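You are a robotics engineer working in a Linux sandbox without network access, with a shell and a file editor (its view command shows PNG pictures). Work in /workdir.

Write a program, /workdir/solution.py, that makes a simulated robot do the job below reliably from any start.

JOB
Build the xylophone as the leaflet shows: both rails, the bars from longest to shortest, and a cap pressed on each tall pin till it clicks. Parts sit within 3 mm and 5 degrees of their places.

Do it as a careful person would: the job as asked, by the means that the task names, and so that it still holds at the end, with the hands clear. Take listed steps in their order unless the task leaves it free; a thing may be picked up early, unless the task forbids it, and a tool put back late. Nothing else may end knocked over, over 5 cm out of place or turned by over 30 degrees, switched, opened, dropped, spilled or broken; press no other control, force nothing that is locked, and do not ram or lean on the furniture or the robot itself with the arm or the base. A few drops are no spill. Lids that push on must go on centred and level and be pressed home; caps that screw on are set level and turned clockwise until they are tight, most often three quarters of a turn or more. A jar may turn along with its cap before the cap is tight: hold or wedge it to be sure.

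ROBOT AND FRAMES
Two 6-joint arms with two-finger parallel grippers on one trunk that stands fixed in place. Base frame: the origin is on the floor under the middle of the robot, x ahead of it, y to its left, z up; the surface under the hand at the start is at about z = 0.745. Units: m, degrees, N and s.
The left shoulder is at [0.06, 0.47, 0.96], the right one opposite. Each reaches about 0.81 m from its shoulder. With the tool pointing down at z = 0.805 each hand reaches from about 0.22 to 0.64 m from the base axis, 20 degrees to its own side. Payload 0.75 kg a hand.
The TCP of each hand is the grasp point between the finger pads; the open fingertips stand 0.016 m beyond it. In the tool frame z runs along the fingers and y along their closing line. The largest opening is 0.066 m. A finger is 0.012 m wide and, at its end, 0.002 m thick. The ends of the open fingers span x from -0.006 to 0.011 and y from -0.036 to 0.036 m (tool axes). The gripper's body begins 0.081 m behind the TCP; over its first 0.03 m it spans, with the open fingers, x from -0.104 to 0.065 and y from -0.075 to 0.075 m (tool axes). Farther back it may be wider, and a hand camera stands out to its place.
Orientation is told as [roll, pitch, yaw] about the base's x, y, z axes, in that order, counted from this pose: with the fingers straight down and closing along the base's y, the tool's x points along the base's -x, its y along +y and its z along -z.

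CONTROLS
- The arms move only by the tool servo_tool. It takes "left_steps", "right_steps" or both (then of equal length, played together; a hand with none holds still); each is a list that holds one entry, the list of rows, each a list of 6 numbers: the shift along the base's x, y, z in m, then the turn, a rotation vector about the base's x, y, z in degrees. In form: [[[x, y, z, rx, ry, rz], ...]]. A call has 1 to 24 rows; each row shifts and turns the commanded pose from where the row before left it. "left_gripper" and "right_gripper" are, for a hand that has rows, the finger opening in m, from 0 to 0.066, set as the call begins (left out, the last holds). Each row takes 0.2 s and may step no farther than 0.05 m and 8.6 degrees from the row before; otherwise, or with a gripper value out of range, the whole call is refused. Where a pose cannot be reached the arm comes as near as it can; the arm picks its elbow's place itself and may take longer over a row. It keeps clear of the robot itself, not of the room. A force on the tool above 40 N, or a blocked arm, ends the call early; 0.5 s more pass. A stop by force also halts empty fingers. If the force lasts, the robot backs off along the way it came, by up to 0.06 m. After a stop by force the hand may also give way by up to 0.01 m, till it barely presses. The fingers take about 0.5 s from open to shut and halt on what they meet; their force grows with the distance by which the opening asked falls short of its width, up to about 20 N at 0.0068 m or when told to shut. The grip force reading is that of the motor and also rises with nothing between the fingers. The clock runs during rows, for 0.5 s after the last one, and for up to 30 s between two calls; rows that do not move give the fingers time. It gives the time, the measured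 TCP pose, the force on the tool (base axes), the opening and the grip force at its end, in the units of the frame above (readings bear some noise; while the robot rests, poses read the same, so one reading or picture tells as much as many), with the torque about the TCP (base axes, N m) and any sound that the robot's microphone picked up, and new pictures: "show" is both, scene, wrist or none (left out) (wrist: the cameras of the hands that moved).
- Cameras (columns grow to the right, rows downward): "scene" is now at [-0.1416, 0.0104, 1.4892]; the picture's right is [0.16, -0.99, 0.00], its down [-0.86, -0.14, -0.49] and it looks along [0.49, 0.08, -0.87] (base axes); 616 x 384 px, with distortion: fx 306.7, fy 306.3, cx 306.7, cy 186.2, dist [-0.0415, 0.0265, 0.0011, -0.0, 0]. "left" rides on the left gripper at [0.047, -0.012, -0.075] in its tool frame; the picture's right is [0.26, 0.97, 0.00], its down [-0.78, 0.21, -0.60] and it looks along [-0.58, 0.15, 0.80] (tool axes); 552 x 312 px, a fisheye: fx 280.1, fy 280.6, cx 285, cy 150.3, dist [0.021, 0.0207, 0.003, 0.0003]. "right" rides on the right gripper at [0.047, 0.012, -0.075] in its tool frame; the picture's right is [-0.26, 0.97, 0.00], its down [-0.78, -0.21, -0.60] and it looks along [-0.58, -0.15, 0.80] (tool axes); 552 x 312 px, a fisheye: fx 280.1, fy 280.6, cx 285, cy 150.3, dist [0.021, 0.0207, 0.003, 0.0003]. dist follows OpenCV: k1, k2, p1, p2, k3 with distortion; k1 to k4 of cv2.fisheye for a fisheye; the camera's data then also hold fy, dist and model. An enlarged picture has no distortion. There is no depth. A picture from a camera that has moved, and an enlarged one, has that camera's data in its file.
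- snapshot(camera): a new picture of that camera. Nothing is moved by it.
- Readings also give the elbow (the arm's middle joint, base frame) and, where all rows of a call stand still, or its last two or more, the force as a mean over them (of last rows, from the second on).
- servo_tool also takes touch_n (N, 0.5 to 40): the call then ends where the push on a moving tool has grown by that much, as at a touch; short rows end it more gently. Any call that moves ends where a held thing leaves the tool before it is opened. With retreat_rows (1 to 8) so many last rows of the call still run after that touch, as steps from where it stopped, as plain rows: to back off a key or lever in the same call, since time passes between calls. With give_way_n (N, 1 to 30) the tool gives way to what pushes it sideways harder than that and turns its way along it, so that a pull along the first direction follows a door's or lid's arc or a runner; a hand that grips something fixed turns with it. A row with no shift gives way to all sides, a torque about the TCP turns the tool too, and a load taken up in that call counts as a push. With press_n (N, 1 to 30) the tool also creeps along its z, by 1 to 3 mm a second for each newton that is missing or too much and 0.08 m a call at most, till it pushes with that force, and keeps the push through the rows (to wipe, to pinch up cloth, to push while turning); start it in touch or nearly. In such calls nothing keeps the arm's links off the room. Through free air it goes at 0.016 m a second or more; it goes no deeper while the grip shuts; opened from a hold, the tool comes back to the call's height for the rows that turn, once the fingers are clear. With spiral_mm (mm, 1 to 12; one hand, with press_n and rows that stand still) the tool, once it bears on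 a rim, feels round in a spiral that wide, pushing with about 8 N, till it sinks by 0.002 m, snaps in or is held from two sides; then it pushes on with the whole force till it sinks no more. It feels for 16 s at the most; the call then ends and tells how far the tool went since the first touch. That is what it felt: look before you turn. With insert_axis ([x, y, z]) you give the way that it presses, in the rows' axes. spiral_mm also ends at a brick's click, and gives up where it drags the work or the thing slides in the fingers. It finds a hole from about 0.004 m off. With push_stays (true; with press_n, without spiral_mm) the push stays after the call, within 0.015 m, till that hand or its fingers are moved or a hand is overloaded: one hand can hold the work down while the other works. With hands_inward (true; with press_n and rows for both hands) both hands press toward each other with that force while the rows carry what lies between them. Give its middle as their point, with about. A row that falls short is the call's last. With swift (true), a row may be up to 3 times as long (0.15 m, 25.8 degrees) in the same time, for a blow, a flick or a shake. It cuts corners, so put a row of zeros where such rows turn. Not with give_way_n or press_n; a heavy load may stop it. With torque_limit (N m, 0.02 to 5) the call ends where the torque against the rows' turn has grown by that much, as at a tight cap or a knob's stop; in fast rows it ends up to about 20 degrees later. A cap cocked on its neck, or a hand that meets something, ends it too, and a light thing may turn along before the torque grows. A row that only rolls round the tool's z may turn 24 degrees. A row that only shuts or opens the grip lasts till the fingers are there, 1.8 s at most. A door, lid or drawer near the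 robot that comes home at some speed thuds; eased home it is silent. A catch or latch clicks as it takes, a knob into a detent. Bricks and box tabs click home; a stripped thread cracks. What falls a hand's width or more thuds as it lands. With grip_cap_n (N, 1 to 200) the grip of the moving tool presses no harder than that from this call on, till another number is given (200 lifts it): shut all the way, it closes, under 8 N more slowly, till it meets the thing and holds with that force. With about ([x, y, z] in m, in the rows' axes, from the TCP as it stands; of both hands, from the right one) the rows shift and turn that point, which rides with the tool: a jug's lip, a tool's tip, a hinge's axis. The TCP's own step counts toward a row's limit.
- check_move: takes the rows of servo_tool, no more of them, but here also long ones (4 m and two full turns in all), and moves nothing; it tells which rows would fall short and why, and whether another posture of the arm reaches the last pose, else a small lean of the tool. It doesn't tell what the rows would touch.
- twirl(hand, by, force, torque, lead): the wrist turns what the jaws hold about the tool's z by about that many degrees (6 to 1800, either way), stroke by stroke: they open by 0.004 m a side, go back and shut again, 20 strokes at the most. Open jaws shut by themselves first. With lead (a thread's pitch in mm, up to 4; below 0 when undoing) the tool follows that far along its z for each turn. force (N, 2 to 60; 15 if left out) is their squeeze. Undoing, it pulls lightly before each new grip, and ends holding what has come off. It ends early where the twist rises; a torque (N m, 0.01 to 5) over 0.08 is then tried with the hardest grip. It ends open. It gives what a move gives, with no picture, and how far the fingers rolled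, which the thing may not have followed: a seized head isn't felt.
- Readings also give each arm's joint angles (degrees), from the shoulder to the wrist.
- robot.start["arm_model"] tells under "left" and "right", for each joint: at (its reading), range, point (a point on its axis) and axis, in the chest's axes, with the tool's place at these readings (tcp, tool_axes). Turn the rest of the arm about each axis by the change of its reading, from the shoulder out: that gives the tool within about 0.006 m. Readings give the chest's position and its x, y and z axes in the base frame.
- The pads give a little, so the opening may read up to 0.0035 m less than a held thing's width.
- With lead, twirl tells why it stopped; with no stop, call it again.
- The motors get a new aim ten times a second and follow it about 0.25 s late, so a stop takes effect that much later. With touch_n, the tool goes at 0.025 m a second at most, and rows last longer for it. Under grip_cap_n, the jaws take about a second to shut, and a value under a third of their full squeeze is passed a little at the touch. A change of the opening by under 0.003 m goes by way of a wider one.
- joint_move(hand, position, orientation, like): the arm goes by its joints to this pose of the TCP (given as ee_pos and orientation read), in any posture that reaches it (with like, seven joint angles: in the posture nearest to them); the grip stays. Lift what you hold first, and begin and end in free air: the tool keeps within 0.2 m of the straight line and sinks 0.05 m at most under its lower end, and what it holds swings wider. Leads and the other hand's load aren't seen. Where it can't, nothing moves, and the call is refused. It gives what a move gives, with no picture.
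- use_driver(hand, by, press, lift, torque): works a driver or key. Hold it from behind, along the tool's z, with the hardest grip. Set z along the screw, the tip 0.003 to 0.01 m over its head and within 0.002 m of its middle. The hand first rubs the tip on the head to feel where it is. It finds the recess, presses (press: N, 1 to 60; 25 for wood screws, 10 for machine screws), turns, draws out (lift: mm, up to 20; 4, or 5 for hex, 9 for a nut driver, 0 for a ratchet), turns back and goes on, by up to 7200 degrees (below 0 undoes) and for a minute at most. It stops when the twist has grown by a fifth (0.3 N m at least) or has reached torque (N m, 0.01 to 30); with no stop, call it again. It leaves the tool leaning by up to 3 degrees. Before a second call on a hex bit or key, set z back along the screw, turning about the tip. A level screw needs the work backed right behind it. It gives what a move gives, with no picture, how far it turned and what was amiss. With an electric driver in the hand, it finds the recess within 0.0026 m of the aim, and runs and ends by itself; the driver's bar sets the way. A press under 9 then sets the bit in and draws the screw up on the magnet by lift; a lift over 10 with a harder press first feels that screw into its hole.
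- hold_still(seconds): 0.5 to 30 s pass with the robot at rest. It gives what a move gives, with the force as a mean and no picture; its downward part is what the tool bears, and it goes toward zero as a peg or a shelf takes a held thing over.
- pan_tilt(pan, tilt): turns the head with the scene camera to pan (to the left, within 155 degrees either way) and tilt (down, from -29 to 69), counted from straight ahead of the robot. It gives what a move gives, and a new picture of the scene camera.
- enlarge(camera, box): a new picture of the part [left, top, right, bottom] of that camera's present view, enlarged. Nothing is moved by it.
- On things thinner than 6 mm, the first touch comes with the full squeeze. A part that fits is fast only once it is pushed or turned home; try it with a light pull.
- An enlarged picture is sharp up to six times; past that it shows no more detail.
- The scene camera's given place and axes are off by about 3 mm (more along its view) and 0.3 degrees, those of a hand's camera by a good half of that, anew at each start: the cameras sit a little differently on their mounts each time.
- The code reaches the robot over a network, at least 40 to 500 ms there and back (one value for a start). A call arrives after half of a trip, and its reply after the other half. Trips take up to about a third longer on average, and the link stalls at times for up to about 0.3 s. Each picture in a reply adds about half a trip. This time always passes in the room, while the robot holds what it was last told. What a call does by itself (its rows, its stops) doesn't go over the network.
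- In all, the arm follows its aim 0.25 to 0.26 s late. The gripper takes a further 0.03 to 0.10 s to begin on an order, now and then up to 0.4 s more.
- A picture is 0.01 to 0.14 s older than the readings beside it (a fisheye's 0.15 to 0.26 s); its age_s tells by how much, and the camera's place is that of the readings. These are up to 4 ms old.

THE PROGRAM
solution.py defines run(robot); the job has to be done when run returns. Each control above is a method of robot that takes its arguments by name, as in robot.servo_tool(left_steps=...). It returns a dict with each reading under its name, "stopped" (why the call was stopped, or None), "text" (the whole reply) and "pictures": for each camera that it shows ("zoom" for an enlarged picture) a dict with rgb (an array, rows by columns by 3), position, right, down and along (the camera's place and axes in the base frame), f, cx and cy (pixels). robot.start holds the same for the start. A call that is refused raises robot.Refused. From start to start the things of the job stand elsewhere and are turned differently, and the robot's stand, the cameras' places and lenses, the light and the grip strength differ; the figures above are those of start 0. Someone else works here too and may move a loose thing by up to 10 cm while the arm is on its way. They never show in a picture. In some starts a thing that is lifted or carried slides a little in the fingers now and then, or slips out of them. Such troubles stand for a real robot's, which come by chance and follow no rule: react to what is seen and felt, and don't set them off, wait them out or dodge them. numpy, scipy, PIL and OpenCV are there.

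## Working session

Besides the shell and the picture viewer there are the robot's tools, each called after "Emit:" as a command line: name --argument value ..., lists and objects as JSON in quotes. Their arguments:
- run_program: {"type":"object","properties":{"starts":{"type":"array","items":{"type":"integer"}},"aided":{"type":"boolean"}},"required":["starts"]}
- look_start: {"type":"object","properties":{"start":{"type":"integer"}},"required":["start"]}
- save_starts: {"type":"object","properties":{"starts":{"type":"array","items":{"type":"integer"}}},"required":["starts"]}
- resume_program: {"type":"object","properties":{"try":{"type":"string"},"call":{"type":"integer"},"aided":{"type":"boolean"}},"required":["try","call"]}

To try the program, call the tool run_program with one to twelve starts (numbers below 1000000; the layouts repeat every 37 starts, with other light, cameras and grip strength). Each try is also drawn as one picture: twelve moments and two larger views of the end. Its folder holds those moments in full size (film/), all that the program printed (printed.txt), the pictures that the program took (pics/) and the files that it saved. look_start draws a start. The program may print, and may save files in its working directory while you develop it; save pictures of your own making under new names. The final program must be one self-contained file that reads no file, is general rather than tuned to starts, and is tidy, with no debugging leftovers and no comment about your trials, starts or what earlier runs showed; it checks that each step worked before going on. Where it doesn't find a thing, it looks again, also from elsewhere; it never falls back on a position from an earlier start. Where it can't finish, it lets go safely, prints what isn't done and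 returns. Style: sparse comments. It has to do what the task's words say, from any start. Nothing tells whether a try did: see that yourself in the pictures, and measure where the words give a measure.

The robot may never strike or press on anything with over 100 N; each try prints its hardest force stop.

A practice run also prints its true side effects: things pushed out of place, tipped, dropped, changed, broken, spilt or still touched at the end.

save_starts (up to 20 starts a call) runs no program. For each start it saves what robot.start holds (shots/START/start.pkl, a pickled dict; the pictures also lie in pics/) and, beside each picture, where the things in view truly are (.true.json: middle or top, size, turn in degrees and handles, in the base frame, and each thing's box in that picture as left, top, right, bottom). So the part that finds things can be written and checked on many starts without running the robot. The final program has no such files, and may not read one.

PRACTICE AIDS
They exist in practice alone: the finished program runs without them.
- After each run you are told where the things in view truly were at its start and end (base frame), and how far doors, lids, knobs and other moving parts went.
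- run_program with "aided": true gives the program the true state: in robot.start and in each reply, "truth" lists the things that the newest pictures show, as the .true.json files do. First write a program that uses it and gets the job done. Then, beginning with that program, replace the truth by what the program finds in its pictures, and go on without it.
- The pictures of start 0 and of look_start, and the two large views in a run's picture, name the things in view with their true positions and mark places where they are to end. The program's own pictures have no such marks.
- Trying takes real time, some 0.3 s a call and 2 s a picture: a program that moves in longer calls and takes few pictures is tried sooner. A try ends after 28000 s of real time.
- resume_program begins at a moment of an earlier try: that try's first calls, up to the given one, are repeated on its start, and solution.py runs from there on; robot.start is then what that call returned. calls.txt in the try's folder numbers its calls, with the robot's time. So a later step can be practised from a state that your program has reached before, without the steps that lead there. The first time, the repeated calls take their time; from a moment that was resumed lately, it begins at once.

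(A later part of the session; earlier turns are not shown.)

```bash
cd /workdir; wc -l src/*; cat src/g_plan.py
```

```text
    93 src/a_geom.py
    96 src/b_parts.py
   246 src/c_vision.py
   224 src/d_arm.py
   143 src/e_world.py
   454 src/f_survey.py
   261 src/g_plan.py
   686 src/h_job.py
    82 src/z_debug.py
  2285 total


# ---------------------------------------------------------------- choosing grips

HOVER = 0.035
NEVER = 1e3
# Tool poses in the part's axes before and after the fingers have squared it up, its width, and the room it needs.
GRIP = np.dtype([("open", float, (4, 4)), ("shut", float, (4, 4)), ("width", float), ("span", float), ("cost", float), ("fits", bool)])


class Move:
    """One carry: the arm, its grip on the part, and the part's poses before and after."""

    def __init__(self, arm, part, grip, gap, start, end, cost):
        self.arm, self.part, self.grip, self.gap = arm, part, grip, gap
        self.start, self.end, self.cost = start, end, cost
        self.seat = self.settled = None
        self.skewed = False


def grip_at(point, azimuth, lean, back=0.0):
    R = lean_rotation(azimuth, lean)
    return pose(point - R @ (PAD + EZ * back), R)


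def view_cost(lean):
    """Leaning by about 30 degrees puts the hand's camera right over the fingertips."""
    return np.abs(lean - 30 * DEG) / (12 * DEG) + 2 * (lean < 0)


def grips(part, skewed):
    """The ways to hold a part; skewed ones serve only to fetch it from an awkward place."""
    out = []
    if part.kind == "cap":
        ways = [(lean, 0) for lean in np.r_[-42:45:3, 51:310:3]] + list(product(range(-42, 45, 7), (-2.5, 2.5)))
        for lean, aside in ways:
            G = grip_at(np.array([aside * MM, 0, CAP_H / 2]), 0, lean * DEG, (3.2 if lean < 45 else 2.2) * MM)
            cost = view_cost(lean * DEG) * (lean < 45) + abs(aside)
            out.append((G, G, 2 * CAP_R, 2 * CAP_R + 0.004 * skewed, cost, lean < 45 and not aside))
    elif part.kind == "rail" and part.tilt() > 55 * DEG:
        z = max(part.points[:, 2].max() - 0.009, 0.0275)
        for u, lean in product(PIN_U[3:5], np.r_[50:70:4, -66:-46:4] * DEG):
            G = grip_at(np.array([u, 0, z]), np.pi / 2, lean)
            out.append((G, G, 4.5 * MM, 4.5 * MM, 0, False))
    else:
        rail = part.kind == "rail"
        sides = [(pose(), part.size[1])] if part.tilt() < 60 * DEG else []
        sides += [(pose(EZ * BAR_H / 2, rot(EX * a * DEG)), BAR_H) for a in (-90, 90) if not rail and part.tilt() > 30 * DEG]
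        spots = np.arange(-0.156, 0.16, 0.013) if rail else np.arange(-5, 6) * min(0.069 * part.size[0], part.size[0] / 10 - 0.004)
        spots = np.r_[spots, np.array([-1, 1]) * (part.size[0] / 2 - 0.012 - 0.008 * skewed)]
        leans = [-35, 10, 28, 34, 39] if skewed else [-35, -20, 0, 10, 18, 25, 30, 34, 38, 41]
        skews = product((0, -12, 12, -24, 24, -34, 34), (0, -8, 8)) if skewed else [(0, 0)]
        for (twist, roll), u, lean, extra in product(skews, spots, np.array(leans) * DEG, (0, 2.5 * MM, 4.5 * MM)):
            tip = np.array([u, 0, 2.5 * MM + extra])
            G = grip_at(tip + EZ * 4.8 * MM * (np.cos(lean) + abs(np.sin(lean))), 0, lean)
            fits = not skewed and (not rail or 0.085 < abs(u) < 0.12)
            lever = abs(u) / 0.1 if not rail else max(abs(u) - 0.1, 0) / 0.02
            cost = view_cost(lean) + lever + extra / 0.002 + abs(twist) / 4 + abs(roll) / 3
            aslant = turned(turned(G, EZ * twist * DEG, tip), EX * roll * DEG, tip)
            for side, width in sides:
                span = (width + 0.022 * abs(np.sin(twist * DEG))) / np.cos(twist * DEG)
                out.append((side @ aslant, side @ G, width, span, cost, fits and width > BAR_H))
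    return np.array(out, GRIP)


def gripped(arm):
    """Where the held part is, by the joints' readings."""
    return arm.tool() @ arm.held


def approach(T):
    """The way up from a grip at T that keeps between the fingers."""
    return unit(EZ - T[2, 1] * T[:3, 1])


def from_deck(P):
    return np.hypot(np.maximum(P[..., 0] - DECK[0], 0), np.maximum(P[..., 2] - DECK[1], 0))


class Planner:
    """Finds the next carry for a part: to its seat if one grip serves there and here, else to a better spot."""

    def __init__(self, table, arms, part, skewed=False, later=False):
        self.table, self.arms, self.part, self.skewed = table, arms, part, skewed
        self.others = table.ground(part)
        self.finished = Ground(self.others.z, table.to_come())
        self.others = self.finished if later else self.others
        self.grips = grips(part, skewed)
        self.turns = np.array([flat([0, 0, 0], a) for a in np.arange(0, 360, 10 if part.kind == "cap" else 180) * DEG])
        self.here = self.picks(part.T, self.grips, Ground(self.others.z, [part]))

    def rate(self, arm, T, grips, state, ground, pin=None):
        """For each grip, with the part at T: the cost, the part's pose among its equal ones, and the opening."""
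        equal = T @ self.turns
        poses = equal[:, None] @ grips[state]
        cost = np.zeros(poses.shape[:2])
        for lift in (HOVER, 0):
            q = arm.joints(shifted(poses, EZ * lift))
            slack = np.minimum(q - LOW, HIGH - q) - SPARE
            cost += (ramp(slack, 7 * DEG, 0) ** 2).sum(-1) * 1.5 + NEVER * (slack.min(-1) < 0)
        if state == "shut":
            cost += 4 * ramp(q[..., 2], 50 * DEG, 28 * DEG) ** 2
        if self.part.kind == "cap":
            cost += NEVER * (np.abs(poses[..., 2, 1]) > 0.1) + (poses[..., 2, 0] < 0) * 0.5
        if pin is not None:
            cost += np.linalg.norm((poses[..., :3, :3] @ PAD + poses[..., :3, 3] - pin)[..., :2], axis=-1) / 0.015
        cost += 8 * ramp(from_deck(poses[..., :3, 3] - HAND * poses[..., :3, 2]), 0.1, 0.07) + 4 * ramp(q[..., 2], 146 * DEG, 155 * DEG)
        for M, weight in arm.mishaps:
            turn = 3 - (poses[..., :3, :3] * M[:3, :3]).sum((-1, -2))
            cost += weight * np.exp(-((poses[..., :2, 3] - M[:2, 3]) ** 2).sum(-1) / 0.04 ** 2 - turn / 0.15)
        good = (cost < NEVER) & (poses[..., 2, 2] < -0.6)
        gaps = np.broadcast_to(grips["span" if state == "open" else "width"], cost.shape) + 0.005
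        fingers = finger_points(0)
        apart = np.sign(fingers[:, 1:2].reshape(2, -1).mean(1)).repeat(len(fingers) // 2)[:, None] * EY / 2
        # Away from their tips the fingers' place is less certain.
        stout = fingers + np.sign(fingers - PAD) * [0.1, 0.1, 0] * (PAD[2] - fingers[:, 2:]).clip(0)
        hand = spread(poses[good], BODY)
        body = ground.room(hand, 0.006)
        tests = (fingers, 0, 0), (fingers, 0, 0.002), (stout, 0, 0.004), (stout, 0.007, 0.002)
        bare, tight, roomy, wide = (self.others.room(spread(poses[good], P + apart * (gaps[good] + extra)[:, None, None]), near) > 0.5 * MM
                                    for P, extra, near in tests)
        cost[good] += NEVER * ((body < 0.003) | ~bare) + 3 * ramp(body, 0.012, 0.003) + 7 * ~tight + 1.5 * ~roomy + 1.5 * ~wide
        cost[good] += 3 * ramp(from_deck(hand).min(-1), 0.022, 0.005)
        cost[~good] = NEVER
        gaps[good] += 0.007 * wide
        best, each = cost.argmin(0), np.arange(len(grips))
        return cost[best, each], equal[best], gaps[best, each]

    def picks(self, T, grips, ground):
        """For each arm the cheapest grips on the part at T, with their costs, poses and openings."""
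        out = {}
        for arm in self.arms:
            cost, starts, gaps = self.rate(arm, T, grips, "open", ground)
            cost = cost + grips["cost"]
            keep = [k for k in np.argsort(cost)[:250] if cost[k] < NEVER]
            if keep:
                out[arm] = grips[keep], cost[keep], starts[keep], gaps[keep]
        return out

    def carry(self, T, picks, fit):
        """The cheapest move that leaves the part at T."""
        moves, pin = [], None
        if fit and self.part.kind == "bar":
            pin = min(apply(T, np.outer([-1, 1], EX) * 0.277 * self.part.size[0]), key=lambda p: apply(inv(self.table.base.T), p)[0])
        for arm, (grips, cost, starts, gaps) in picks.items():
            there, ends, _ = self.rate(arm, T, grips, "shut", self.others, pin)
            total = cost + there + NEVER * (fit & ~grips["fits"])
            k = total.argmin()
            moves.append(Move(arm, self.part, grips[k], gaps[k], starts[k], ends[k], total[k]))
        return min((move for move in moves if move.cost < NEVER), key=lambda move: move.cost, default=None)

    def to_seat(self, seats, picks):
        moves = []
        for seat in seats:
            move = self.carry(self.table.base.T @ seat, picks, True)
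            if move:
                move.seat = inv(self.table.base.T) @ move.end
                moves.append(move)
        return min(moves, key=lambda move: move.cost, default=None)

    def spots(self, R):
        """Free level places for the part turned like R, those in front of the base first."""
        table = self.table
        x, y = np.meshgrid(np.arange(-0.15, 0.151, 0.02), np.arange(-0.36, 0.361, 0.03))
        at = apply(table.mat, np.c_[x.ravel(), y.ravel(), 0 * x.ravel()])
        far = np.linalg.norm((at - apply(table.base.T, -0.15 * EX)) * [1, 0.7, 0], axis=1)
        if self.part.kind == "cap" and (self.skewed or R[2, 2] < 0.5):
            # To stand a cap up, a hand needs room all round it, well within its reach.
            cramped = (self.finished.height(at, 0.056) > MAT + MM) | (np.abs(at[:, 1]) < 0.08)
            far += 0.12 * (cramped | (np.linalg.norm(at - self.part.middle(), axis=1) < 0.04))
        at = at[np.argsort(far)]
        body = self.part.body @ R.T
        under = at[:, None] + body - body.mean(0)
        high = self.finished.height(under, 0.024 if self.part.kind == "cap" else 0.012).max(1)
        low = self.others.height(at[:, None] + 0.7 * (body - body.mean(0)), 0).min(1)
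        level = (high - low < MM) & (np.abs(low - MAT) < MM)
        return [pose(np.r_[p[:2] - body.mean(0)[:2], z - body[:, 2].min() + MM], R) for p, z in zip(at[level], high[level])]

    def stances(self):
        """Turns in which to let the part go and those that it then falls into, the most wanted first."""
        part = self.part
        if part.kind == "cap":
            wanted = [(0, 0)] if part.tilt() < 45 * DEG else [(20, 0)] if part.tilt() < 135 * DEG else [(110, 90)]
            return [(rot(EZ * yaw) @ rot(EY * a * DEG), rot(EZ * yaw) @ rot(EY * b * DEG))
                    for a, b in wanted for yaw in np.arange(0, 360, 30 if a else 360) * DEG]
        if part.kind == "rail":
            tilts = (-22, 22) if part.tilt() > 55 * DEG else (0,)
        else:
            tilts = (0, -48, 48) if part.tilt() > 30 * DEG else (0,)
        return [(rot(EZ * yaw) @ rot(EX * a * DEG), rot(EZ * yaw)) for a in tilts for yaw in np.arange(0, 180, 15) * DEG]

    def to_spot(self, seats):
        """A move to a free spot: best one from which the part can be fitted, else one that turns it or brings it in."""
        part, found, middle = self.part, [], apply(self.table.base.T, -0.15 * EX)
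        upright = Part(part.kind, part.name, part.shapes, part.size, pose())
        square = grips(upright, False)
        places = [(rank, T, R) for loose, R in self.stances() for rank, T in list(enumerate(self.spots(loose)))[:90:3]]
        for rank, T, R in sorted(places, key=lambda place: place[0]):
            if not self.here or len(found) > 40 or (rank > 8 and any(move.cost < 50 for move in found)):
                break
            move = self.carry(T, self.here, False)
            if not move:
                continue
            centre = apply(T, EZ * part.size[2] / 2)
            level = self.others.height(centre, 0) - (part.body @ R.T)[:, 2].min()
            move.settled = pose([*centre[:2] - R[:2, 2] * part.size[2] / 2, level], R)
            after = R[2, 2] > 0.9 and self.to_seat(seats, self.picks(move.settled, square, self.others))
            far, was = (np.linalg.norm((p - middle)[:2]) for p in (centre, part.middle()))
            move.cost += (after.cost if after else 100) + 20 * far + 4 * (T[2, 2] < 0.8)
            if after or far < was - 0.05 or R[2, 2] > part.T[2, 2] + 0.05:
                found.append(move)
        return min(found, key=lambda move: move.cost, default=None)

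    def least(self):
        return min((cost[0] for _, cost, _, _ in self.here.values()), default=NEVER)

    def to_ground(self, arm):
        """The move that lays down what the arm holds, as level as it can."""
        G, T = inv(arm.held), gripped(arm)
        picks = {arm: (np.array([(G, G, arm.width, arm.width, 0, False)], GRIP), np.zeros(1), [T], [arm.gap])}
        for R in [loose for loose, _ in self.stances()] + [rot(EZ * yaw * DEG) @ T[:3, :3] for yaw in (0, 45, -45, 90, -90)]:
            for spot in self.spots(R)[:60:4]:
                move = self.carry(spot, picks, False)
                if move:
                    return move
        return None


def plan(table, arms, part, seats, park=False):
    """The next move for a part, to one of the seats unless it is only to be parked."""
    planner = Planner(table, arms, part)
    direct = None if park else planner.to_seat(seats, planner.here)
    if part.on is not None or (direct and direct.cost < 9):
        return direct
    staged = planner.to_spot(seats)
    if direct and not (staged and staged.cost + 3 < direct.cost):
        return direct
    if staged and (part.kind != "cap" or planner.least() < 7):
        return staged
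    if part.kind == "cap" and part.tilt() > 0.1:
        part.T = pose(part.middle() - EZ * CAP_H / 2)
    elif staged:
        return staged
    move = Planner(table, arms, part, skewed=True).to_spot(seats)
    if move:
        move.skewed = True
    return move


def in_the_way(table, arms, part):
    """Whether a loose part lies on the base, or where the finished kit would bar the way to it."""
    kit, body = Ground(table.floor * 0, [table.base] + table.to_come()), apply(part.T, part.body)
    if kit.height(body, 0.004).any():
        return True
    return kit.height(body, 0.08).any() and Planner(table, arms, part, later=True).least() > max(7, Planner(table, arms, part).least() + 2)


def seat_in_reach(table, arms, part):
    planner = Planner(table, arms, part)
    usual = grips(Part(part.kind, part.name, part.shapes, part.size, pose()), False)
    return bool(planner.picks(table.base.T @ table.seats[part], usual[usual["fits"]], planner.others))
```

```bash
cd /workdir; cat src/h_job.py
```

```text
# ---------------------------------------------------------------- looking with a hand's camera

def held_cover(arm):
    return [apply(inv(arm.eye) @ arm.held, V) for _, V in arm.part.shapes] if arm.part else []


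def orient(table, arm, view, coarse=False):
    """Corrects the arm's readings by how the known things lie in its picture."""
    F = pose(view.on_plane([view.w / 2, view.h * 0.4], MAT))
    shapes, C, cover = moved(inv(F), table.scenery(arm.part)), inv(view.T) @ F, held_cover(arm)
    if coarse:
        C = aim(view, C, shapes, 12 * DEG, np.array([0, -2.5, 2.5, -5, 5]) * DEG, cover)
    fit = fit_pose(view, C, shapes, spans(10, 3.5), (14, 10, 7, 5, 3, 2), cover)
    e = offset(view.T @ fit.C, F) * U  #DBG
    ok = fit.good(0.5, 60) and arm.learn(view, fit, F, spans([1.2, 1.2, 0.3], [0.1, 0.1, 0.4]))
    say("orient", fit.share, fit.count, e, ok, *([arm.error[:6] / DEG, arm.error[6:] / MM] if coarse else []))  #DBG
    if coarse or not ok: draw(view, "orient", (view.T @ fit.C, shapes, cover))  #DBG
    return ok


def plain(part, fit):
    """Whether the fit shows the marks that make it that part."""
    if part.kind == "rail":
        return (fit.kinds.get("green", 0) > 0.45 and fit.good(0.45)) or fit.good(0.7)
    return fit.good(0.55, 12) and (fit.kinds.get("hole", 1) > 0.25 or fit.kinds["red"] > 0.88)


def see_held(arm, view):
    """Finds how the part sits in the fingers, also if it has slid."""
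    part = arm.part
    about = apply(inv(arm.held), PAD)
    sigma = spans([2, 2, 0.4], 0.5) if part.kind == "cap" else spans([3, 1, 3], [2, 5, 2])
    fit = locate(view, gripped(arm), part.shapes, about, sigma, 3 * MM)
    if part.kind == "cap":
        say("held", fit.share, fit.count, fit.rms, fit.kinds, offset(gripped(arm) @ pose(about), fit.T @ pose(about)) * U, "gap", arm.gap / MM)  #DBG
        if not fit.good(0.5, 12):
            fit = max(fit, locate(view, gripped(arm), part.shapes, about, 2 * sigma, 6 * MM), key=Fit.worth)
        arm.held = inv(arm.tool()) @ fit.T if fit.good(0.4, 12) else arm.held
        return
    if not plain(part, fit):
        slid = [arm.tool() @ turned(shifted(arm.held, shift), EY * tip * DEG, PAD)
                for shift in np.array([[0, 0, 0], [7, 0, 0], [-7, 0, 0], [0, 0, 5]]) * MM for tip in (0, -10, 10, -22, 22)]
        fit = max([fit] + [locate(view, T, part.shapes, about, 2 * sigma, 5 * MM) for T in slid], key=Fit.worth)
        say("  searched for the held part")  #DBG
    say("held", fit.share, fit.count, fit.rms, fit.kinds, offset(gripped(arm) @ pose(about), fit.T @ pose(about)) * U, "gap", arm.gap / MM)  #DBG
    if not plain(part, fit):
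        draw(view, "held?", (fit.T, part.shapes))  #DBG
        raise Trouble(f"{part.name} is not seen in the fingers")
    arm.held = inv(arm.tool()) @ fit.T


def see_base(table, arm, view, B, slack, cover=()):
    """The base's pose near the hand, given that it is within about slack (mm) of B."""
    about = apply(inv(B), apply(arm.tool(), PAD)) * [1, 1, 0] + EZ * 0.04
    shapes, cover = table.assembly(), cover or held_cover(arm)
    fit = locate(view, B, shapes, about, spans([slack, slack, 2.5], [0.25, 0.25, 0.3 * slack]), 1.5 * slack * MM, cover)
    if slack > 4 or not fit.good(0.66):
        others = [locate(view, shifted(B, d), shapes, about, spans([6, 6, 3], [0.25, 0.25, 2]), 7 * MM, cover)
                  for d in ring(0, 0, 0, 0.009, 6)]
        best = max(others, key=Fit.worth)
        say("  base others", fit.worth(), best.worth())  #DBG
        fit = best if best.worth() > fit.worth() + 0.05 else fit
    say("base", fit.share, fit.count, fit.rms, fit.kinds, offset(B @ pose(about), fit.T @ pose(about)) * U)  #DBG
    draw(view, "base", (fit.T, shapes, cover), *([(gripped(arm), arm.part.shapes)] if arm.part else []))  #DBG
    if not fit.good(0.45, 25):
        raise Trouble("the base is not where it was")
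    return fit.T


def dark_lump(view, middle):
    """The pixel in the middle of the cap-sized dark patch that lies nearest to that point."""
    uv, k = view.project(middle), 4
    radius = CAP_R * view.f / np.linalg.norm(middle - view.T[:3, 3]) / k
    lum = cv2.resize(tints(view.img)[2], None, fx=1 / k, fy=1 / k, interpolation=cv2.INTER_AREA)
    free = cv2.resize((view.hidden == 0).astype(np.float32), lum.shape[::-1], interpolation=cv2.INTER_AREA)
    r = np.linalg.norm(np.indices((2 * int(2 * radius) + 1,) * 2) - int(2 * radius), axis=0) / radius
    means = []
    for zone in (r < 0.95, (r > 1.15) & (r < 1.5)):
        kernel = (zone / zone.sum()).astype(np.float32)
        share = cv2.filter2D(free, -1, kernel)
        means.append(np.where(share > 0.5, cv2.filter2D(lum * free, -1, kernel) / (share + 1e-6), np.nan))
    far = np.linalg.norm(np.moveaxis(np.indices(lum.shape), 0, -1)[..., ::-1] - uv / k, axis=2) / radius
    score = np.nan_to_num(means[1] - means[0]) * ramp(far, 7, 1)
    return (np.array(np.unravel_index(score.argmax(), score.shape))[::-1] + 0.5) * k - 0.5


def see_cap(view, cap, T, ground):
    """Fits a cap near T, upright, on its side or upside down, and sets it on the ground there."""
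    half = EZ * CAP_H / 2
    middle, fits = view.on_plane(dark_lump(view, apply(T, half)), apply(T, half)[2]), []
    for centre in np.vstack([middle, apply(T, half), middle + ring(0, 0, 0, 4.5 * MM, 6)]):
        for tilt, yaw in [(0, 0), (180, 0)] + [(90, yaw) for yaw in range(0, 360, 30)]:
            R = rot(EZ * yaw * DEG) @ rot(EY * tilt * DEG)
            fit = locate(view, pose(centre - R @ half, R), cap.shapes, half, spans(8, [12 if tilt == 90 else 0.1, 0.1, 0.1]), 2.5 * MM)
            if tilt != 90:
                face = [view.project(apply(fit.T, half) + half + ring(0, 0, 0, r * MM))[None] for r in (1, 4.5)]
                hole, rim = (np.median(tints(view.sample(view.img, uv))[2]) for uv in face)
                fit.doubt = float((rim - hole > 0.45) != (tilt == 180))
            fits.append(fit)
            if tilt != 90 and fit.worth() > 0.85:
                break
        fit = max(fits, key=Fit.worth)
        if fit.worth() > 0.7:
            break
    seen = apply(fit.T, half)
    places = [view.on_plane(view.project(seen), level + CAP_H / 2) for level in LEVELS]
    place = min(places, key=lambda p: abs(p[2] - seen[2]) + 0.007 * (abs(ground.height(p, 0.004) + CAP_H / 2 - p[2]) > 0.003))
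    if abs(place[2] - seen[2]) < 9 * MM:
        fit.T = shifted(fit.T, place - seen)
    say("  cap", np.sort([f.worth() * 100 for f in fits])[::-1][:4], "tilt", np.arccos(fit.T[2, 2].clip(-1, 1)) / DEG, "level", (place[2] - CAP_H / 2) / MM, (seen[2] - place[2]) / MM)  #DBG
    fit.T = pose(fit.T[:3, 3], swing(T[:3, 2], fit.T[:3, 2]) @ T[:3, :3])
    return fit


def see_wood(view, part, T, head):
    """Fits a rail or bar near T; failing that, also rolled, and higher or lower along the head camera's line of sight."""
    middle = EZ * min(part.size[2], RAIL_H) / 2
    fit = locate(view, T, part.shapes, middle, spans([6, 5, 4], [4, 2, 4]), 5 * MM)
    sight = (head - T[:3, 3]) / (head - T[:3, 3])[2]
    rounds = (product([0], (0, -8, 8), (0, -20, 20, -40, 40)), product((-11, 0, 12, 24), (-5, 5), (0, -30, 30, -60, 60, 90)))
    for tries, enough in zip(rounds, (0.8 + (part.tilt() > 5 * DEG), 0.8 if part.sure else 0.96)):
        if not (fit.good(enough) and plain(part, fit)):
            starts = [shifted(nudge(T @ pose(middle), [along * MM, 0, 0, roll * DEG, 0, 0]) @ pose(-middle), up * MM * sight)
                      for up, along, roll in tries]
            fits = [locate(view, start, part.shapes, middle, spans([8, 8, 4], [12, 4, 6]), 8 * MM) for start in starts]
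            fit = max([fit] + fits, key=Fit.worth)
    if part.kind == "bar" and fit.T[2, 2] < -0.3:
        fit.T = fit.T @ pose(2 * middle, rot(EX * np.pi))
    return fit


def see_loose(table, arm, part, T):
    """The pose of a loose part that should lie at T under the hand."""
    view = arm.picture("wide")
    orient(table, arm, view)
    for other in table.loose():
        about = np.clip(apply(inv(other.T), apply(arm.tool(), PAD)), other.body.min(0), other.body.max(0))
        if other is not part and other.kind != "cap" and np.linalg.norm((apply(other.T, about) - apply(arm.tool(), PAD))[:2]) < 0.06:
            fit = locate(view, other.T, other.shapes, about, spans([4, 4, 1], [2, 0.5, 1.5]), 7 * MM)
            say("  near", other.name, fit.share, fit.count, offset(other.T, fit.T) * U)  #DBG
            other.T = fit.T if fit.good(0.7, 40) else other.T
    if part.kind == "cap":
        close = arm.picture("close")
        view = close if close.inside(close.project(part.middle()), 90) else view
        keep("cap", view, T, arm)  #DBG
        fit = see_cap(view, part, T, table.ground(part))
    else:
        for bar in table.bars:
            if bar is not part and bar.T is not None:
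                view.paint(view.backdrop, apply(inv(view.T) @ bar.T, bar.body))
        fit = see_wood(view, part, T, table.head)
    say("sight", part.name, fit.share, fit.count, fit.rms, fit.kinds, offset(T, fit.T) * U)  #DBG
    draw(view, "sight " + part.name, (fit.T, part.shapes))  #DBG
    if plain(part, fit):
        return fit.T
    if part.kind == "cap":
        # A finger may hide half of it: it gets a closer look, but the head camera is not believed there again.
        table.ghosts += [] if part.looks else [part.middle()]
        if fit.good(0.4, 8) and (not part.looks or np.linalg.norm(offset(T, fit.T)[:3]) < 3 * MM):
            return fit.T
    part.T = None
    raise Trouble(f"{part.name} is not where it was")


# ---------------------------------------------------------------- setting a part on its pins

class Seating:
    """Threads a held part onto its pins, the first of its holes before the second."""

    def __init__(self, table, move):
        self.table, self.arm, self.part, self.seat = table, move.arm, move.part, move.seat
        self.base = table.base.T
        if self.part.kind == "rail":
            self.holes = np.outer([1, -1], EX) * HOLE_U * np.sign(apply(inv(self.arm.held), PAD)[0])
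            self.rises = np.array([1, 1]) * (DOWEL_TOP - BASE_H)
        elif self.part.kind == "bar":
            self.holes = np.outer([-1, 1], EX) * BAR_HOLE[table.bars.index(self.part)] * np.sign(self.seat[0, 0])
            self.rises = np.array([PIN_TOP["walnut"], PIN_TOP["maple"]]) - PAD_TOP
        else:
            self.holes, self.rises = np.zeros((1, 3)), np.array([PIN_TOP["walnut"] - PAD_TOP - BAR_H])

    def place(self):
        return self.base @ self.seat

    def stance(self, first, second=None):
        """The tool's pose with the holes at these heights over their seats."""
        tip = 0 if second is None else (first - second) / (self.holes[1, 0] - self.holes[0, 0])
        return self.place() @ turned(pose(EZ * first), EY * tip, self.holes[0] + EZ * first) @ inv(self.arm.held)

    def misses(self):
        """Where each hole is from its seat."""
        return apply(inv(self.place()) @ gripped(self.arm), self.holes) - self.holes

    def look(self, slack):
        view = self.arm.picture("wide")
        if self.part.kind != "cap":
            see_held(self.arm, view)
        self.base = see_base(self.table, self.arm, view, self.base, slack)
        say("  misses", self.misses().ravel() / MM)  #DBG

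    def hover(self, height, within):
        arm = self.arm
        miss = arm.settle(self.stance(height), apply(arm.held, self.holes[:1]), within, tries=3)
        say("  hover", miss / MM, self.misses().ravel() / MM)  #DBG
        if miss > 0.012:
            raise Trouble(f"the arm does not hold {self.part.name} over its seat")

    def threaded(self):
        """Which holes are over their pins."""
        misses = self.misses()
        return (misses[:, 2] < self.rises - 3 * MM) & (np.linalg.norm(misses[:, :2], axis=1) < 5 * MM)

    def thread(self):
        """Lowers the first hole over its pin; where it hangs on the tip, stirs it there, then lets the robot feel for the hole."""
        arm, top = self.arm, self.rises[0]
        arm.line(self.stance(top - 7 * MM), step=2 * MM, loaded=True)
        say("  thread", self.misses().ravel() / MM)  #DBG
        if self.threaded()[0]:
            return None if self.part.kind == "cap" else self.look(2)
        T = self.stance(top - MM)
        stir = np.vstack([np.zeros((2, 3)), ring(0, 0, 0, 1.1 * MM, 6), ring(0, 0, 0, 2 * MM, 9), np.zeros((2, 3))])
        arm.drive([arm.joints(shifted(T, d)) for d in stir], loaded=True, load=arm.bearing(3.5))
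        say("  stir", self.misses().ravel() / MM, arm.force)  #DBG
        *aside, height = self.misses()[0]
        if height > top - 3 * MM and np.hypot(*aside) < 4 * MM:
            arm.feel(3.5 if self.part.kind == "cap" else 5)
            say("  felt", self.misses().ravel() / MM, arm.force)  #DBG
        if not (self.part.kind == "cap" and arm.clicked):
            self.look(5)

    def sway(self, reach):
        """Swings the second hole to and fro about the first while tipping it down."""
        arm, high = self.arm, self.misses()[:, 2]
        pivot, length = apply(self.place(), self.holes[0]), 2 * abs(self.holes[0, 0])
        swings = np.interp(np.arange(14), [0, 3, 9, 12], [0, 1, -1, 0]) if reach else np.zeros(5)
        ends = np.array([3 * MM, self.rises[1] - (11 if reach else 7) * MM])
        heights = np.linspace(high - 2 * MM, np.minimum(ends, high), len(swings))
        path = [turned(self.stance(*h), EZ * t * reach / length, pivot) for t, h in zip(swings, heights)]
        arm.drive([arm.joints(P) for P in path], loaded=True)
        say("  sway", reach / MM, self.misses().ravel() / MM)  #DBG

    def back_off(self):
        for loaded in (True, False, False, False):
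            if loaded or self.misses()[:, 2].min() < self.rises[0] + 2 * MM:
                self.arm.line(self.stance(self.rises[0] + 8 * MM), step=4 * MM, loaded=loaded)
        self.arm.drive([self.arm.q])

    def lower(self):
        """With the first hole threaded, gets the second onto its pin and the part down."""
        reaches, pushes = [2.5 * MM, 4 * MM, 5.5 * MM], 0
        while self.threaded()[0] and self.misses()[:, 2].max() > 3 * MM and pushes < 2:
            if self.threaded()[1]:
                self.arm.line(self.stance(-pushes * 2 * MM), step=2.5 * MM, loaded=True)
                pushes += 1
            elif self.misses()[1, 2] > self.rises[1] + 1.5 * MM and len(reaches) == 3:
                self.sway(0)
                reaches.append(reaches[-1])
            elif reaches:
                self.sway(reaches.pop(0))
            else:
                break
            self.look(2)
        return np.all(self.misses()[:, 2] < self.rises - 5 * MM)

    def two_holes(self):
        for _ in range(4):
            self.hover(self.rises[0] + 6 * MM, 1.5 * MM)
            self.look(2)
            self.hover(self.rises[0] + 4 * MM, 0.9 * MM)
            self.thread()
            if self.lower():
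                return
            if self.arm.joints(self.stance(self.rises[0]))[2] < 28 * DEG:
< truncated lines 276-375 >
...bot's body only a long step is accepted.
                here = arm.tool()[:3, 3]
                aside = EX if here[0] < 0.35 else unit((arm.shoulder - here) * [1, 1, 0]) * (arm.q[2] < 60 * DEG)
                arm.line(shifted(arm.tool(), 0.02 * (EZ + aside)), step=0.03 if attempt else 0.007)
        arm.mishaps.append((T, 20))
        raise Trouble(f"the {arm.name} arm does not get there")

    def park(self, but=None):
        for arm in [arm for arm in self.out if arm is not but]:
            self.drive_to(arm, pose([0.22, 0.52 * arm.side, 1.1], DOWN))
            self.out.remove(arm)

    def travel(self, arm, T, gap=None):
        self.park(but=arm)
        self.out = [arm]
        self.drive_to(arm, T, gap)

    def survey(self, anew=False):
        self.park()
        for part in self.table.loose() if anew else ():
            part.T = None
        table, view = self.table, panorama(self.robot, 50)
        table.gain = view.balance(table.gain)
        if table.mat is None:
            table.first_look(view)
        view.T = shifted(view.told, table.head_error)
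        table.look(view)
        say("survey", len(table.loose()), "loose;", len(table.caps), "caps", [p.name for p in table.rails + table.bars if p.T is None])  #DBG
        draw(view, "survey", (pose(), table.scenery()))  #DBG

    def look_around(self):
        """Searches the table with the hands' cameras, which see behind things, till the next part and all caps are found."""
        table = self.table
        for x, y, azimuth in ((0.5, 0.1, -20), (0.5, 0.33, 0), (0.36, 0.12, -20), (0.36, 0.4, 30)):
            for arm in self.arms:
                self.calibrate(arm)
                self.travel(arm, pose([x, y * arm.side, 0.91], lean_rotation(azimuth * DEG * arm.side, 25 * DEG)), 0.06)
                view = arm.picture("wide")
                orient(table, arm, view)
                table.look(view, whole=False)
                say("look around", len(table.loose()), "loose;", len(table.caps), "caps")  #DBG
                draw(view, "around", (pose(), table.scenery()))  #DBG
                if table.wanted() and len(table.caps) > 7:
                    return

    def calibrate(self, arm):
        """Learns the arm's errors from looks at the kit in several postures."""
        if arm in self.calibrated:
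            return
        seen = 0
        for x, y, z, azimuth, lean in ((0.45, 0.08, 0.9, 0, 30), (0.47, 0.14, 0.88, -100, 25), (0.43, 0.1, 0.88, 70, 20),
                                       (0.45, 0.12, 0.93, -40, 25), (0.45, 0.2, 0.93, 30, 25)):
            self.travel(arm, pose([x, y * arm.side, z], lean_rotation(azimuth * DEG * arm.side, lean * DEG)), 0.05)
            view = arm.picture("wide")
            if not seen:
                arm.find_fingers(arm.picture("middle"))
                say("fingers", arm.eye[:3, 3] / MM)  #DBG
                view.T = arm.tool() @ arm.eye
            seen += orient(self.table, arm, view, coarse=True)
            if seen == 3:
                self.calibrated.append(arm)
                return
        raise Trouble(f"the {arm.name} hand's camera does not find the kit")

    def close_in(self, arm, T):
        """Lowers the open fingers to the pose T."""
        arm.line(shifted(T, approach(T) * 0.012), step=0.008)
        arm.settle(shifted(T, approach(T) * 0.010), within=MM, tries=2)
        arm.line(T, step=0.005)
        say("  down", (arm.tool()[2, 3] - T[2, 3]) / MM, arm.force)  #DBG
        miss = arm.settle(T, within=0.9 * MM, tries=3 * (arm.tool()[2, 3] < T[2, 3] + 0.007))
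        say("  at grip", miss / MM, offset(T, arm.tool()) * U)  #DBG
        if miss > 4.5 * MM or arm.tool()[2, 3] > T[2, 3] + 3.5 * MM:
            raise Trouble("the fingers are stopped on their way down")

    def pick(self, move):
        """Grips the part; False if it lies otherwise than planned."""
        arm, part, grip = move.arm, move.part, move.grip
        cap, aim_at = part.kind == "cap", move.start @ grip["open"]
        self.travel(arm, shifted(aim_at, approach(aim_at) * HOVER), move.gap)
        room = self.table.ground(part).room(apply(aim_at, finger_points(move.gap)), 0.002)
        part.T = T = see_loose(self.table, arm, part, move.start)
        if cap:
            loose = part.on is None
            self.table.place_cap(part)
            if loose != (part.on is None):
                return False
        if cap and move.skewed:
            T = pose(part.middle() - EZ * CAP_H / 2, move.start[:3, :3])
        change, patience = offset(move.start, T), 1 + max(part.looks - 1, 0) / 2
        part.looks += 1
        if np.linalg.norm(change[:3]) > (0.006 if move.cost < 4 else 0.003) * patience or np.linalg.norm(change[3:]) > 7 * DEG * patience:
            return False
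        q = arm.joints(T @ grip["open"])
        barred = self.table.ground(part).room(apply(T @ grip["open"], finger_points(move.gap)), 0.002) < min(room, 0) - 5 * MM
        if (barred or np.any((q < LOW) | (q > HIGH))) and part.looks < 4:
            return False
        part.looks, T = 0, shifted(T, EZ * 1.5 * MM * (part.on is not None))
        self.close_in(arm, T @ grip["open"])
        for _ in range(2):
            arm.grip(0)
            say("  gripped", arm.gap / MM, offset(T @ grip["open"], arm.tool()) * U)  #DBG
            if -3.6 * MM < arm.gap - grip["width"] < (4 if move.skewed else 1.5) * MM:
                break
        else:
            arm.grip(move.gap)
            raise Trouble(f"the fingers missed {part.name}")
        held = inv(arm.tool()) @ T @ grip["open"] @ inv(grip["shut"])
        arm.part, arm.width, arm.held = part, arm.gap, shifted(held, EY * (inv(grip["shut"]) - held)[1, 3] * cap)
        return True

    def lift(self, move):
        """Raises the gripped part, after drawing it out from under the ends of the fitted bars."""
        arm, part, cap = move.arm, move.part, move.part.kind == "cap"
        eaves = Ground(self.table.floor * 0, [bar for bar in self.table.bars if bar.on is not None])
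        body, shifts = apply(part.T, part.body), np.vstack([ring(0, 0, 0, r * MM) for r in range(0, 40, 3)])
        aside = shifts[np.argmin((eaves.height(body + shifts[:, None], 0.006) > body[:, 2].max() + 0.008).any(1))]
        if aside.any():
            say("  aside", aside / MM)  #DBG
            arm.line(shifted(arm.tool(), 1.2 * aside + EZ * 0.004), step=0.004)
        arm.line(shifted(arm.tool(), approach(arm.tool()) * 0.02), step=0.007)
        if not (cap and move.skewed):
            view = arm.picture("close" if cap else "wide")
            see_held(arm, view)
            draw(view, "held", (gripped(arm), part.shapes))  #DBG

    def release(self, arm, extra):
        gap, arm.part = arm.width + extra, None
        arm.grip(gap)
        arm.line(shifted(arm.tool(), approach(arm.tool()) * HOVER), step=0.007)

    def put_down(self, move, look=True):
        arm, part = move.arm, move.part
        self.travel(arm, shifted(move.end, EZ * 0.016) @ inv(arm.held))
        if look:
            view = arm.picture("wide")
            if part.kind != "cap":
                see_held(arm, view)
            orient(self.table, arm, view)
        arm.line(shifted(move.end, EZ * 0.004) @ inv(arm.held), step=0.005)
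        arm.line(move.end @ inv(arm.held), step=0.002, loaded=True)
        say("  put down", offset(move.end, gripped(arm)) * U)  #DBG
        if gripped(arm)[2, 3] > move.end[2, 3] + 0.012:
            raise Trouble(f"{part.name} does not get down to the mat")
        self.release(arm, 0.012)
        part.T, part.sure = move.settled, True

    def mount(self, move):
        table, arm, part = self.table, move.arm, move.part
        checkpoint(self, move)  #DBG
        seating, arm.clicked = Seating(table, move), False
        if part.on is not None:
            seating.push_home()
        elif part.kind == "cap":
            self.travel(arm, shifted(seating.beside(), EZ * 0.006))
            seating.look(4)
            seating.one_hole()
        else:
            self.travel(arm, seating.stance(seating.rises[0] + 0.016))
            seating.look(4)
            seating.two_holes()
        if part.kind == "cap":
            self.release(arm, 0.005)
            part.T, part.on, part.fast = seating.place(), seating.seat, True
        else:
            self.release(arm, 0.007)
            seating.check()
        shift = np.linalg.norm(apply(seating.base, table.base.body) - apply(table.base.T, table.base.body), axis=1).max()
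        say("  base shift", shift / MM)  #DBG
        table.move_base(seating.base if shift > 0.004 else table.base.T)

    def draw_base_in(self):
        """Pulls one end of the base a little nearer by a dowel, so that the far rail's seat comes into reach."""
        table, pull, options = self.table, -0.032 * EX, []
        for end in (-1, 1):
            knob = new_cap(table.base.T @ pose(dowel("walnut", end)))
            for arm, (ways, cost, starts, gaps) in Planner(table, self.arms, knob).here.items():
                far = np.linalg.norm(apply(table.base.T, dowel("maple", end)) - arm.shoulder)
                options.append((far + 0.005 * cost[0], arm, starts[0] @ ways[0]["open"], gaps[0]))
        if not options or self.pulls == 2:
            raise Trouble("the base is out of reach")
        self.pulls += 1
        _, arm, T, gap = min(options, key=lambda option: option[0])
        self.calibrate(arm)
        self.travel(arm, shifted(T, EZ * HOVER), gap)
        T = see_base(table, arm, arm.picture("wide"), table.base.T, 4) @ inv(table.base.T) @ T
        self.close_in(arm, T)
        arm.grip(0)
        goal = shifted(T, pull)
        for _ in range(4):
            if apply(arm.tool(), PAD)[0] > apply(goal, PAD)[0] + 0.003:
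                arm.line(goal, step=0.004)
                say("  pulled", offset(T, arm.tool()) * U, arm.gap / MM)  #DBG
        arm.drive([arm.q])
        arm.width = arm.gap
        self.release(arm, 0.012)
        self.survey()

    def let_go(self, arm):
        """Lifts the hand clear, and lays down what it holds."""
        if arm.part is None and arm.gap < 0.01:
            arm.grip(0.014)
        if arm.tool()[2, 3] < MAT + 0.08:
            arm.line(shifted(arm.tool(), approach(arm.tool()) * 0.03), step=0.007)
        if arm.part:
            part = arm.part
            part.T = gripped(arm)
            move = arm.refusals < 2 and Planner(self.table, [arm], part).to_ground(arm)
            arm.refusals += 1
            if move:
                self.put_down(move, look=False)
            else:
                drop = self.table.ground(part).room(apply(part.T, part.body), 0)
                arm.line(shifted(arm.tool(), -EZ * drop), step=0.005, loaded=True)
                self.release(arm, 0.012)
            part.T = None
        arm.refusals = 0

    def next_move(self):
        table, arms, due = self.table, self.arms, self.table.wanted()
        if not due or due[0].kind == "cap":
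            side = self.out[0].side if self.out else 1
            due.sort(key=lambda cap: (cap is not self.last, -side * cap.T[1, 3]))
            return next(filter(None, (plan(table, arms, cap, table.seats_for(cap)) for cap in due)), None)
        for part in table.loose():
            if part is not due[0] and part.T.tobytes() not in self.cleared:
                move = in_the_way(table, arms, part) and plan(table, arms, part, table.seats_for(part), park=True)
                if move:
                    return move
                self.cleared.add(part.T.tobytes())
        if due[0] is table.rails[0] and not seat_in_reach(table, arms, due[0]):
            self.draw_base_in()
            return self.next_move()
        return plan(table, arms, due[0], table.seats_for(due[0]))

    def step(self, fresh):
        """One carry. If there is none to make though the table has just been looked at, the hands' cameras search."""
        table = self.table
        if len(table.caps) < 8 and table.to_fit() and self.searches < 2:
            # Once the bars are on, a cap behind the base is out of reach.
            table.ghosts, self.searches = [], self.searches + 1
            self.look_around()
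        move = self.next_move()
        if move is None and fresh:
            for part in table.wanted():
                part.T = None
            self.look_around()
            move = self.next_move()
        if move is None:
            table.ghosts = [] if fresh else table.ghosts
            raise Trouble("the next part is not found or not in reach")
        say("MOVE", move.part.name, describe(move))  #DBG
        self.calibrate(move.arm)
        self.last = move.part
        try:
            if self.pick(move):
                if move.part.on is None:
                    self.lift(move)
                self.put_down(move) if move.seat is None else self.mount(move)
        except Trouble:
            move.arm.mishaps.append((move.arm.tool(), 2.5))
            raise

    def retire(self):
        for arm in self.out:
            self.let_go(arm)
        self.park()

    def heed(self):
        """A pop tells that the cap nearest to the hand has come loose. True if there was one."""
        pops = [place for arm in self.arms for place in arm.pops]
        for place in pops:
            fast = [cap for cap in self.table.caps if cap.fast]
            if fast:
                min(fast, key=lambda cap: np.linalg.norm(cap.middle() - place)).fast = False
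        for arm in self.arms:
            arm.pops = []
        return bool(pops)

    def build(self):
        """Works till a last look shows the kit built, or till many steps in a row have brought it no further."""
        table, stale, idle = self.table, self.table.mat is None, 0
        fewest = table.steps_left()
        while idle < 16:
            try:
                stale = self.heed() or stale or not table.steps_left()
                if stale:
                    self.retire()
                    self.survey(anew=idle > 7)
                    if not table.steps_left():
                        break
                checkpoint(self)  #DBG
                self.step(stale)
                stale = False
            except Exception as trouble:
                say("TROUBLE", trouble if isinstance(trouble, Trouble) else traceback.format_exc())  #DBG
                print(f"Looking again: {trouble}")
                stale, idle = True, idle + 1
            idle = 0 if table.steps_left() < fewest else idle + 1
            fewest = min(fewest, table.steps_left())
        for _ in range(4):
            try:
                self.retire()
                break
            except Exception as trouble:
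                print(f"While drawing back: {trouble}")
        say("FAILED" if table.undone() else "DONE", table.undone())  #DBG
        print("Not fitted: " + ", ".join(table.undone()) if table.undone() else "The xylophone is built.")


def run(robot):
    Job(robot).build()
```

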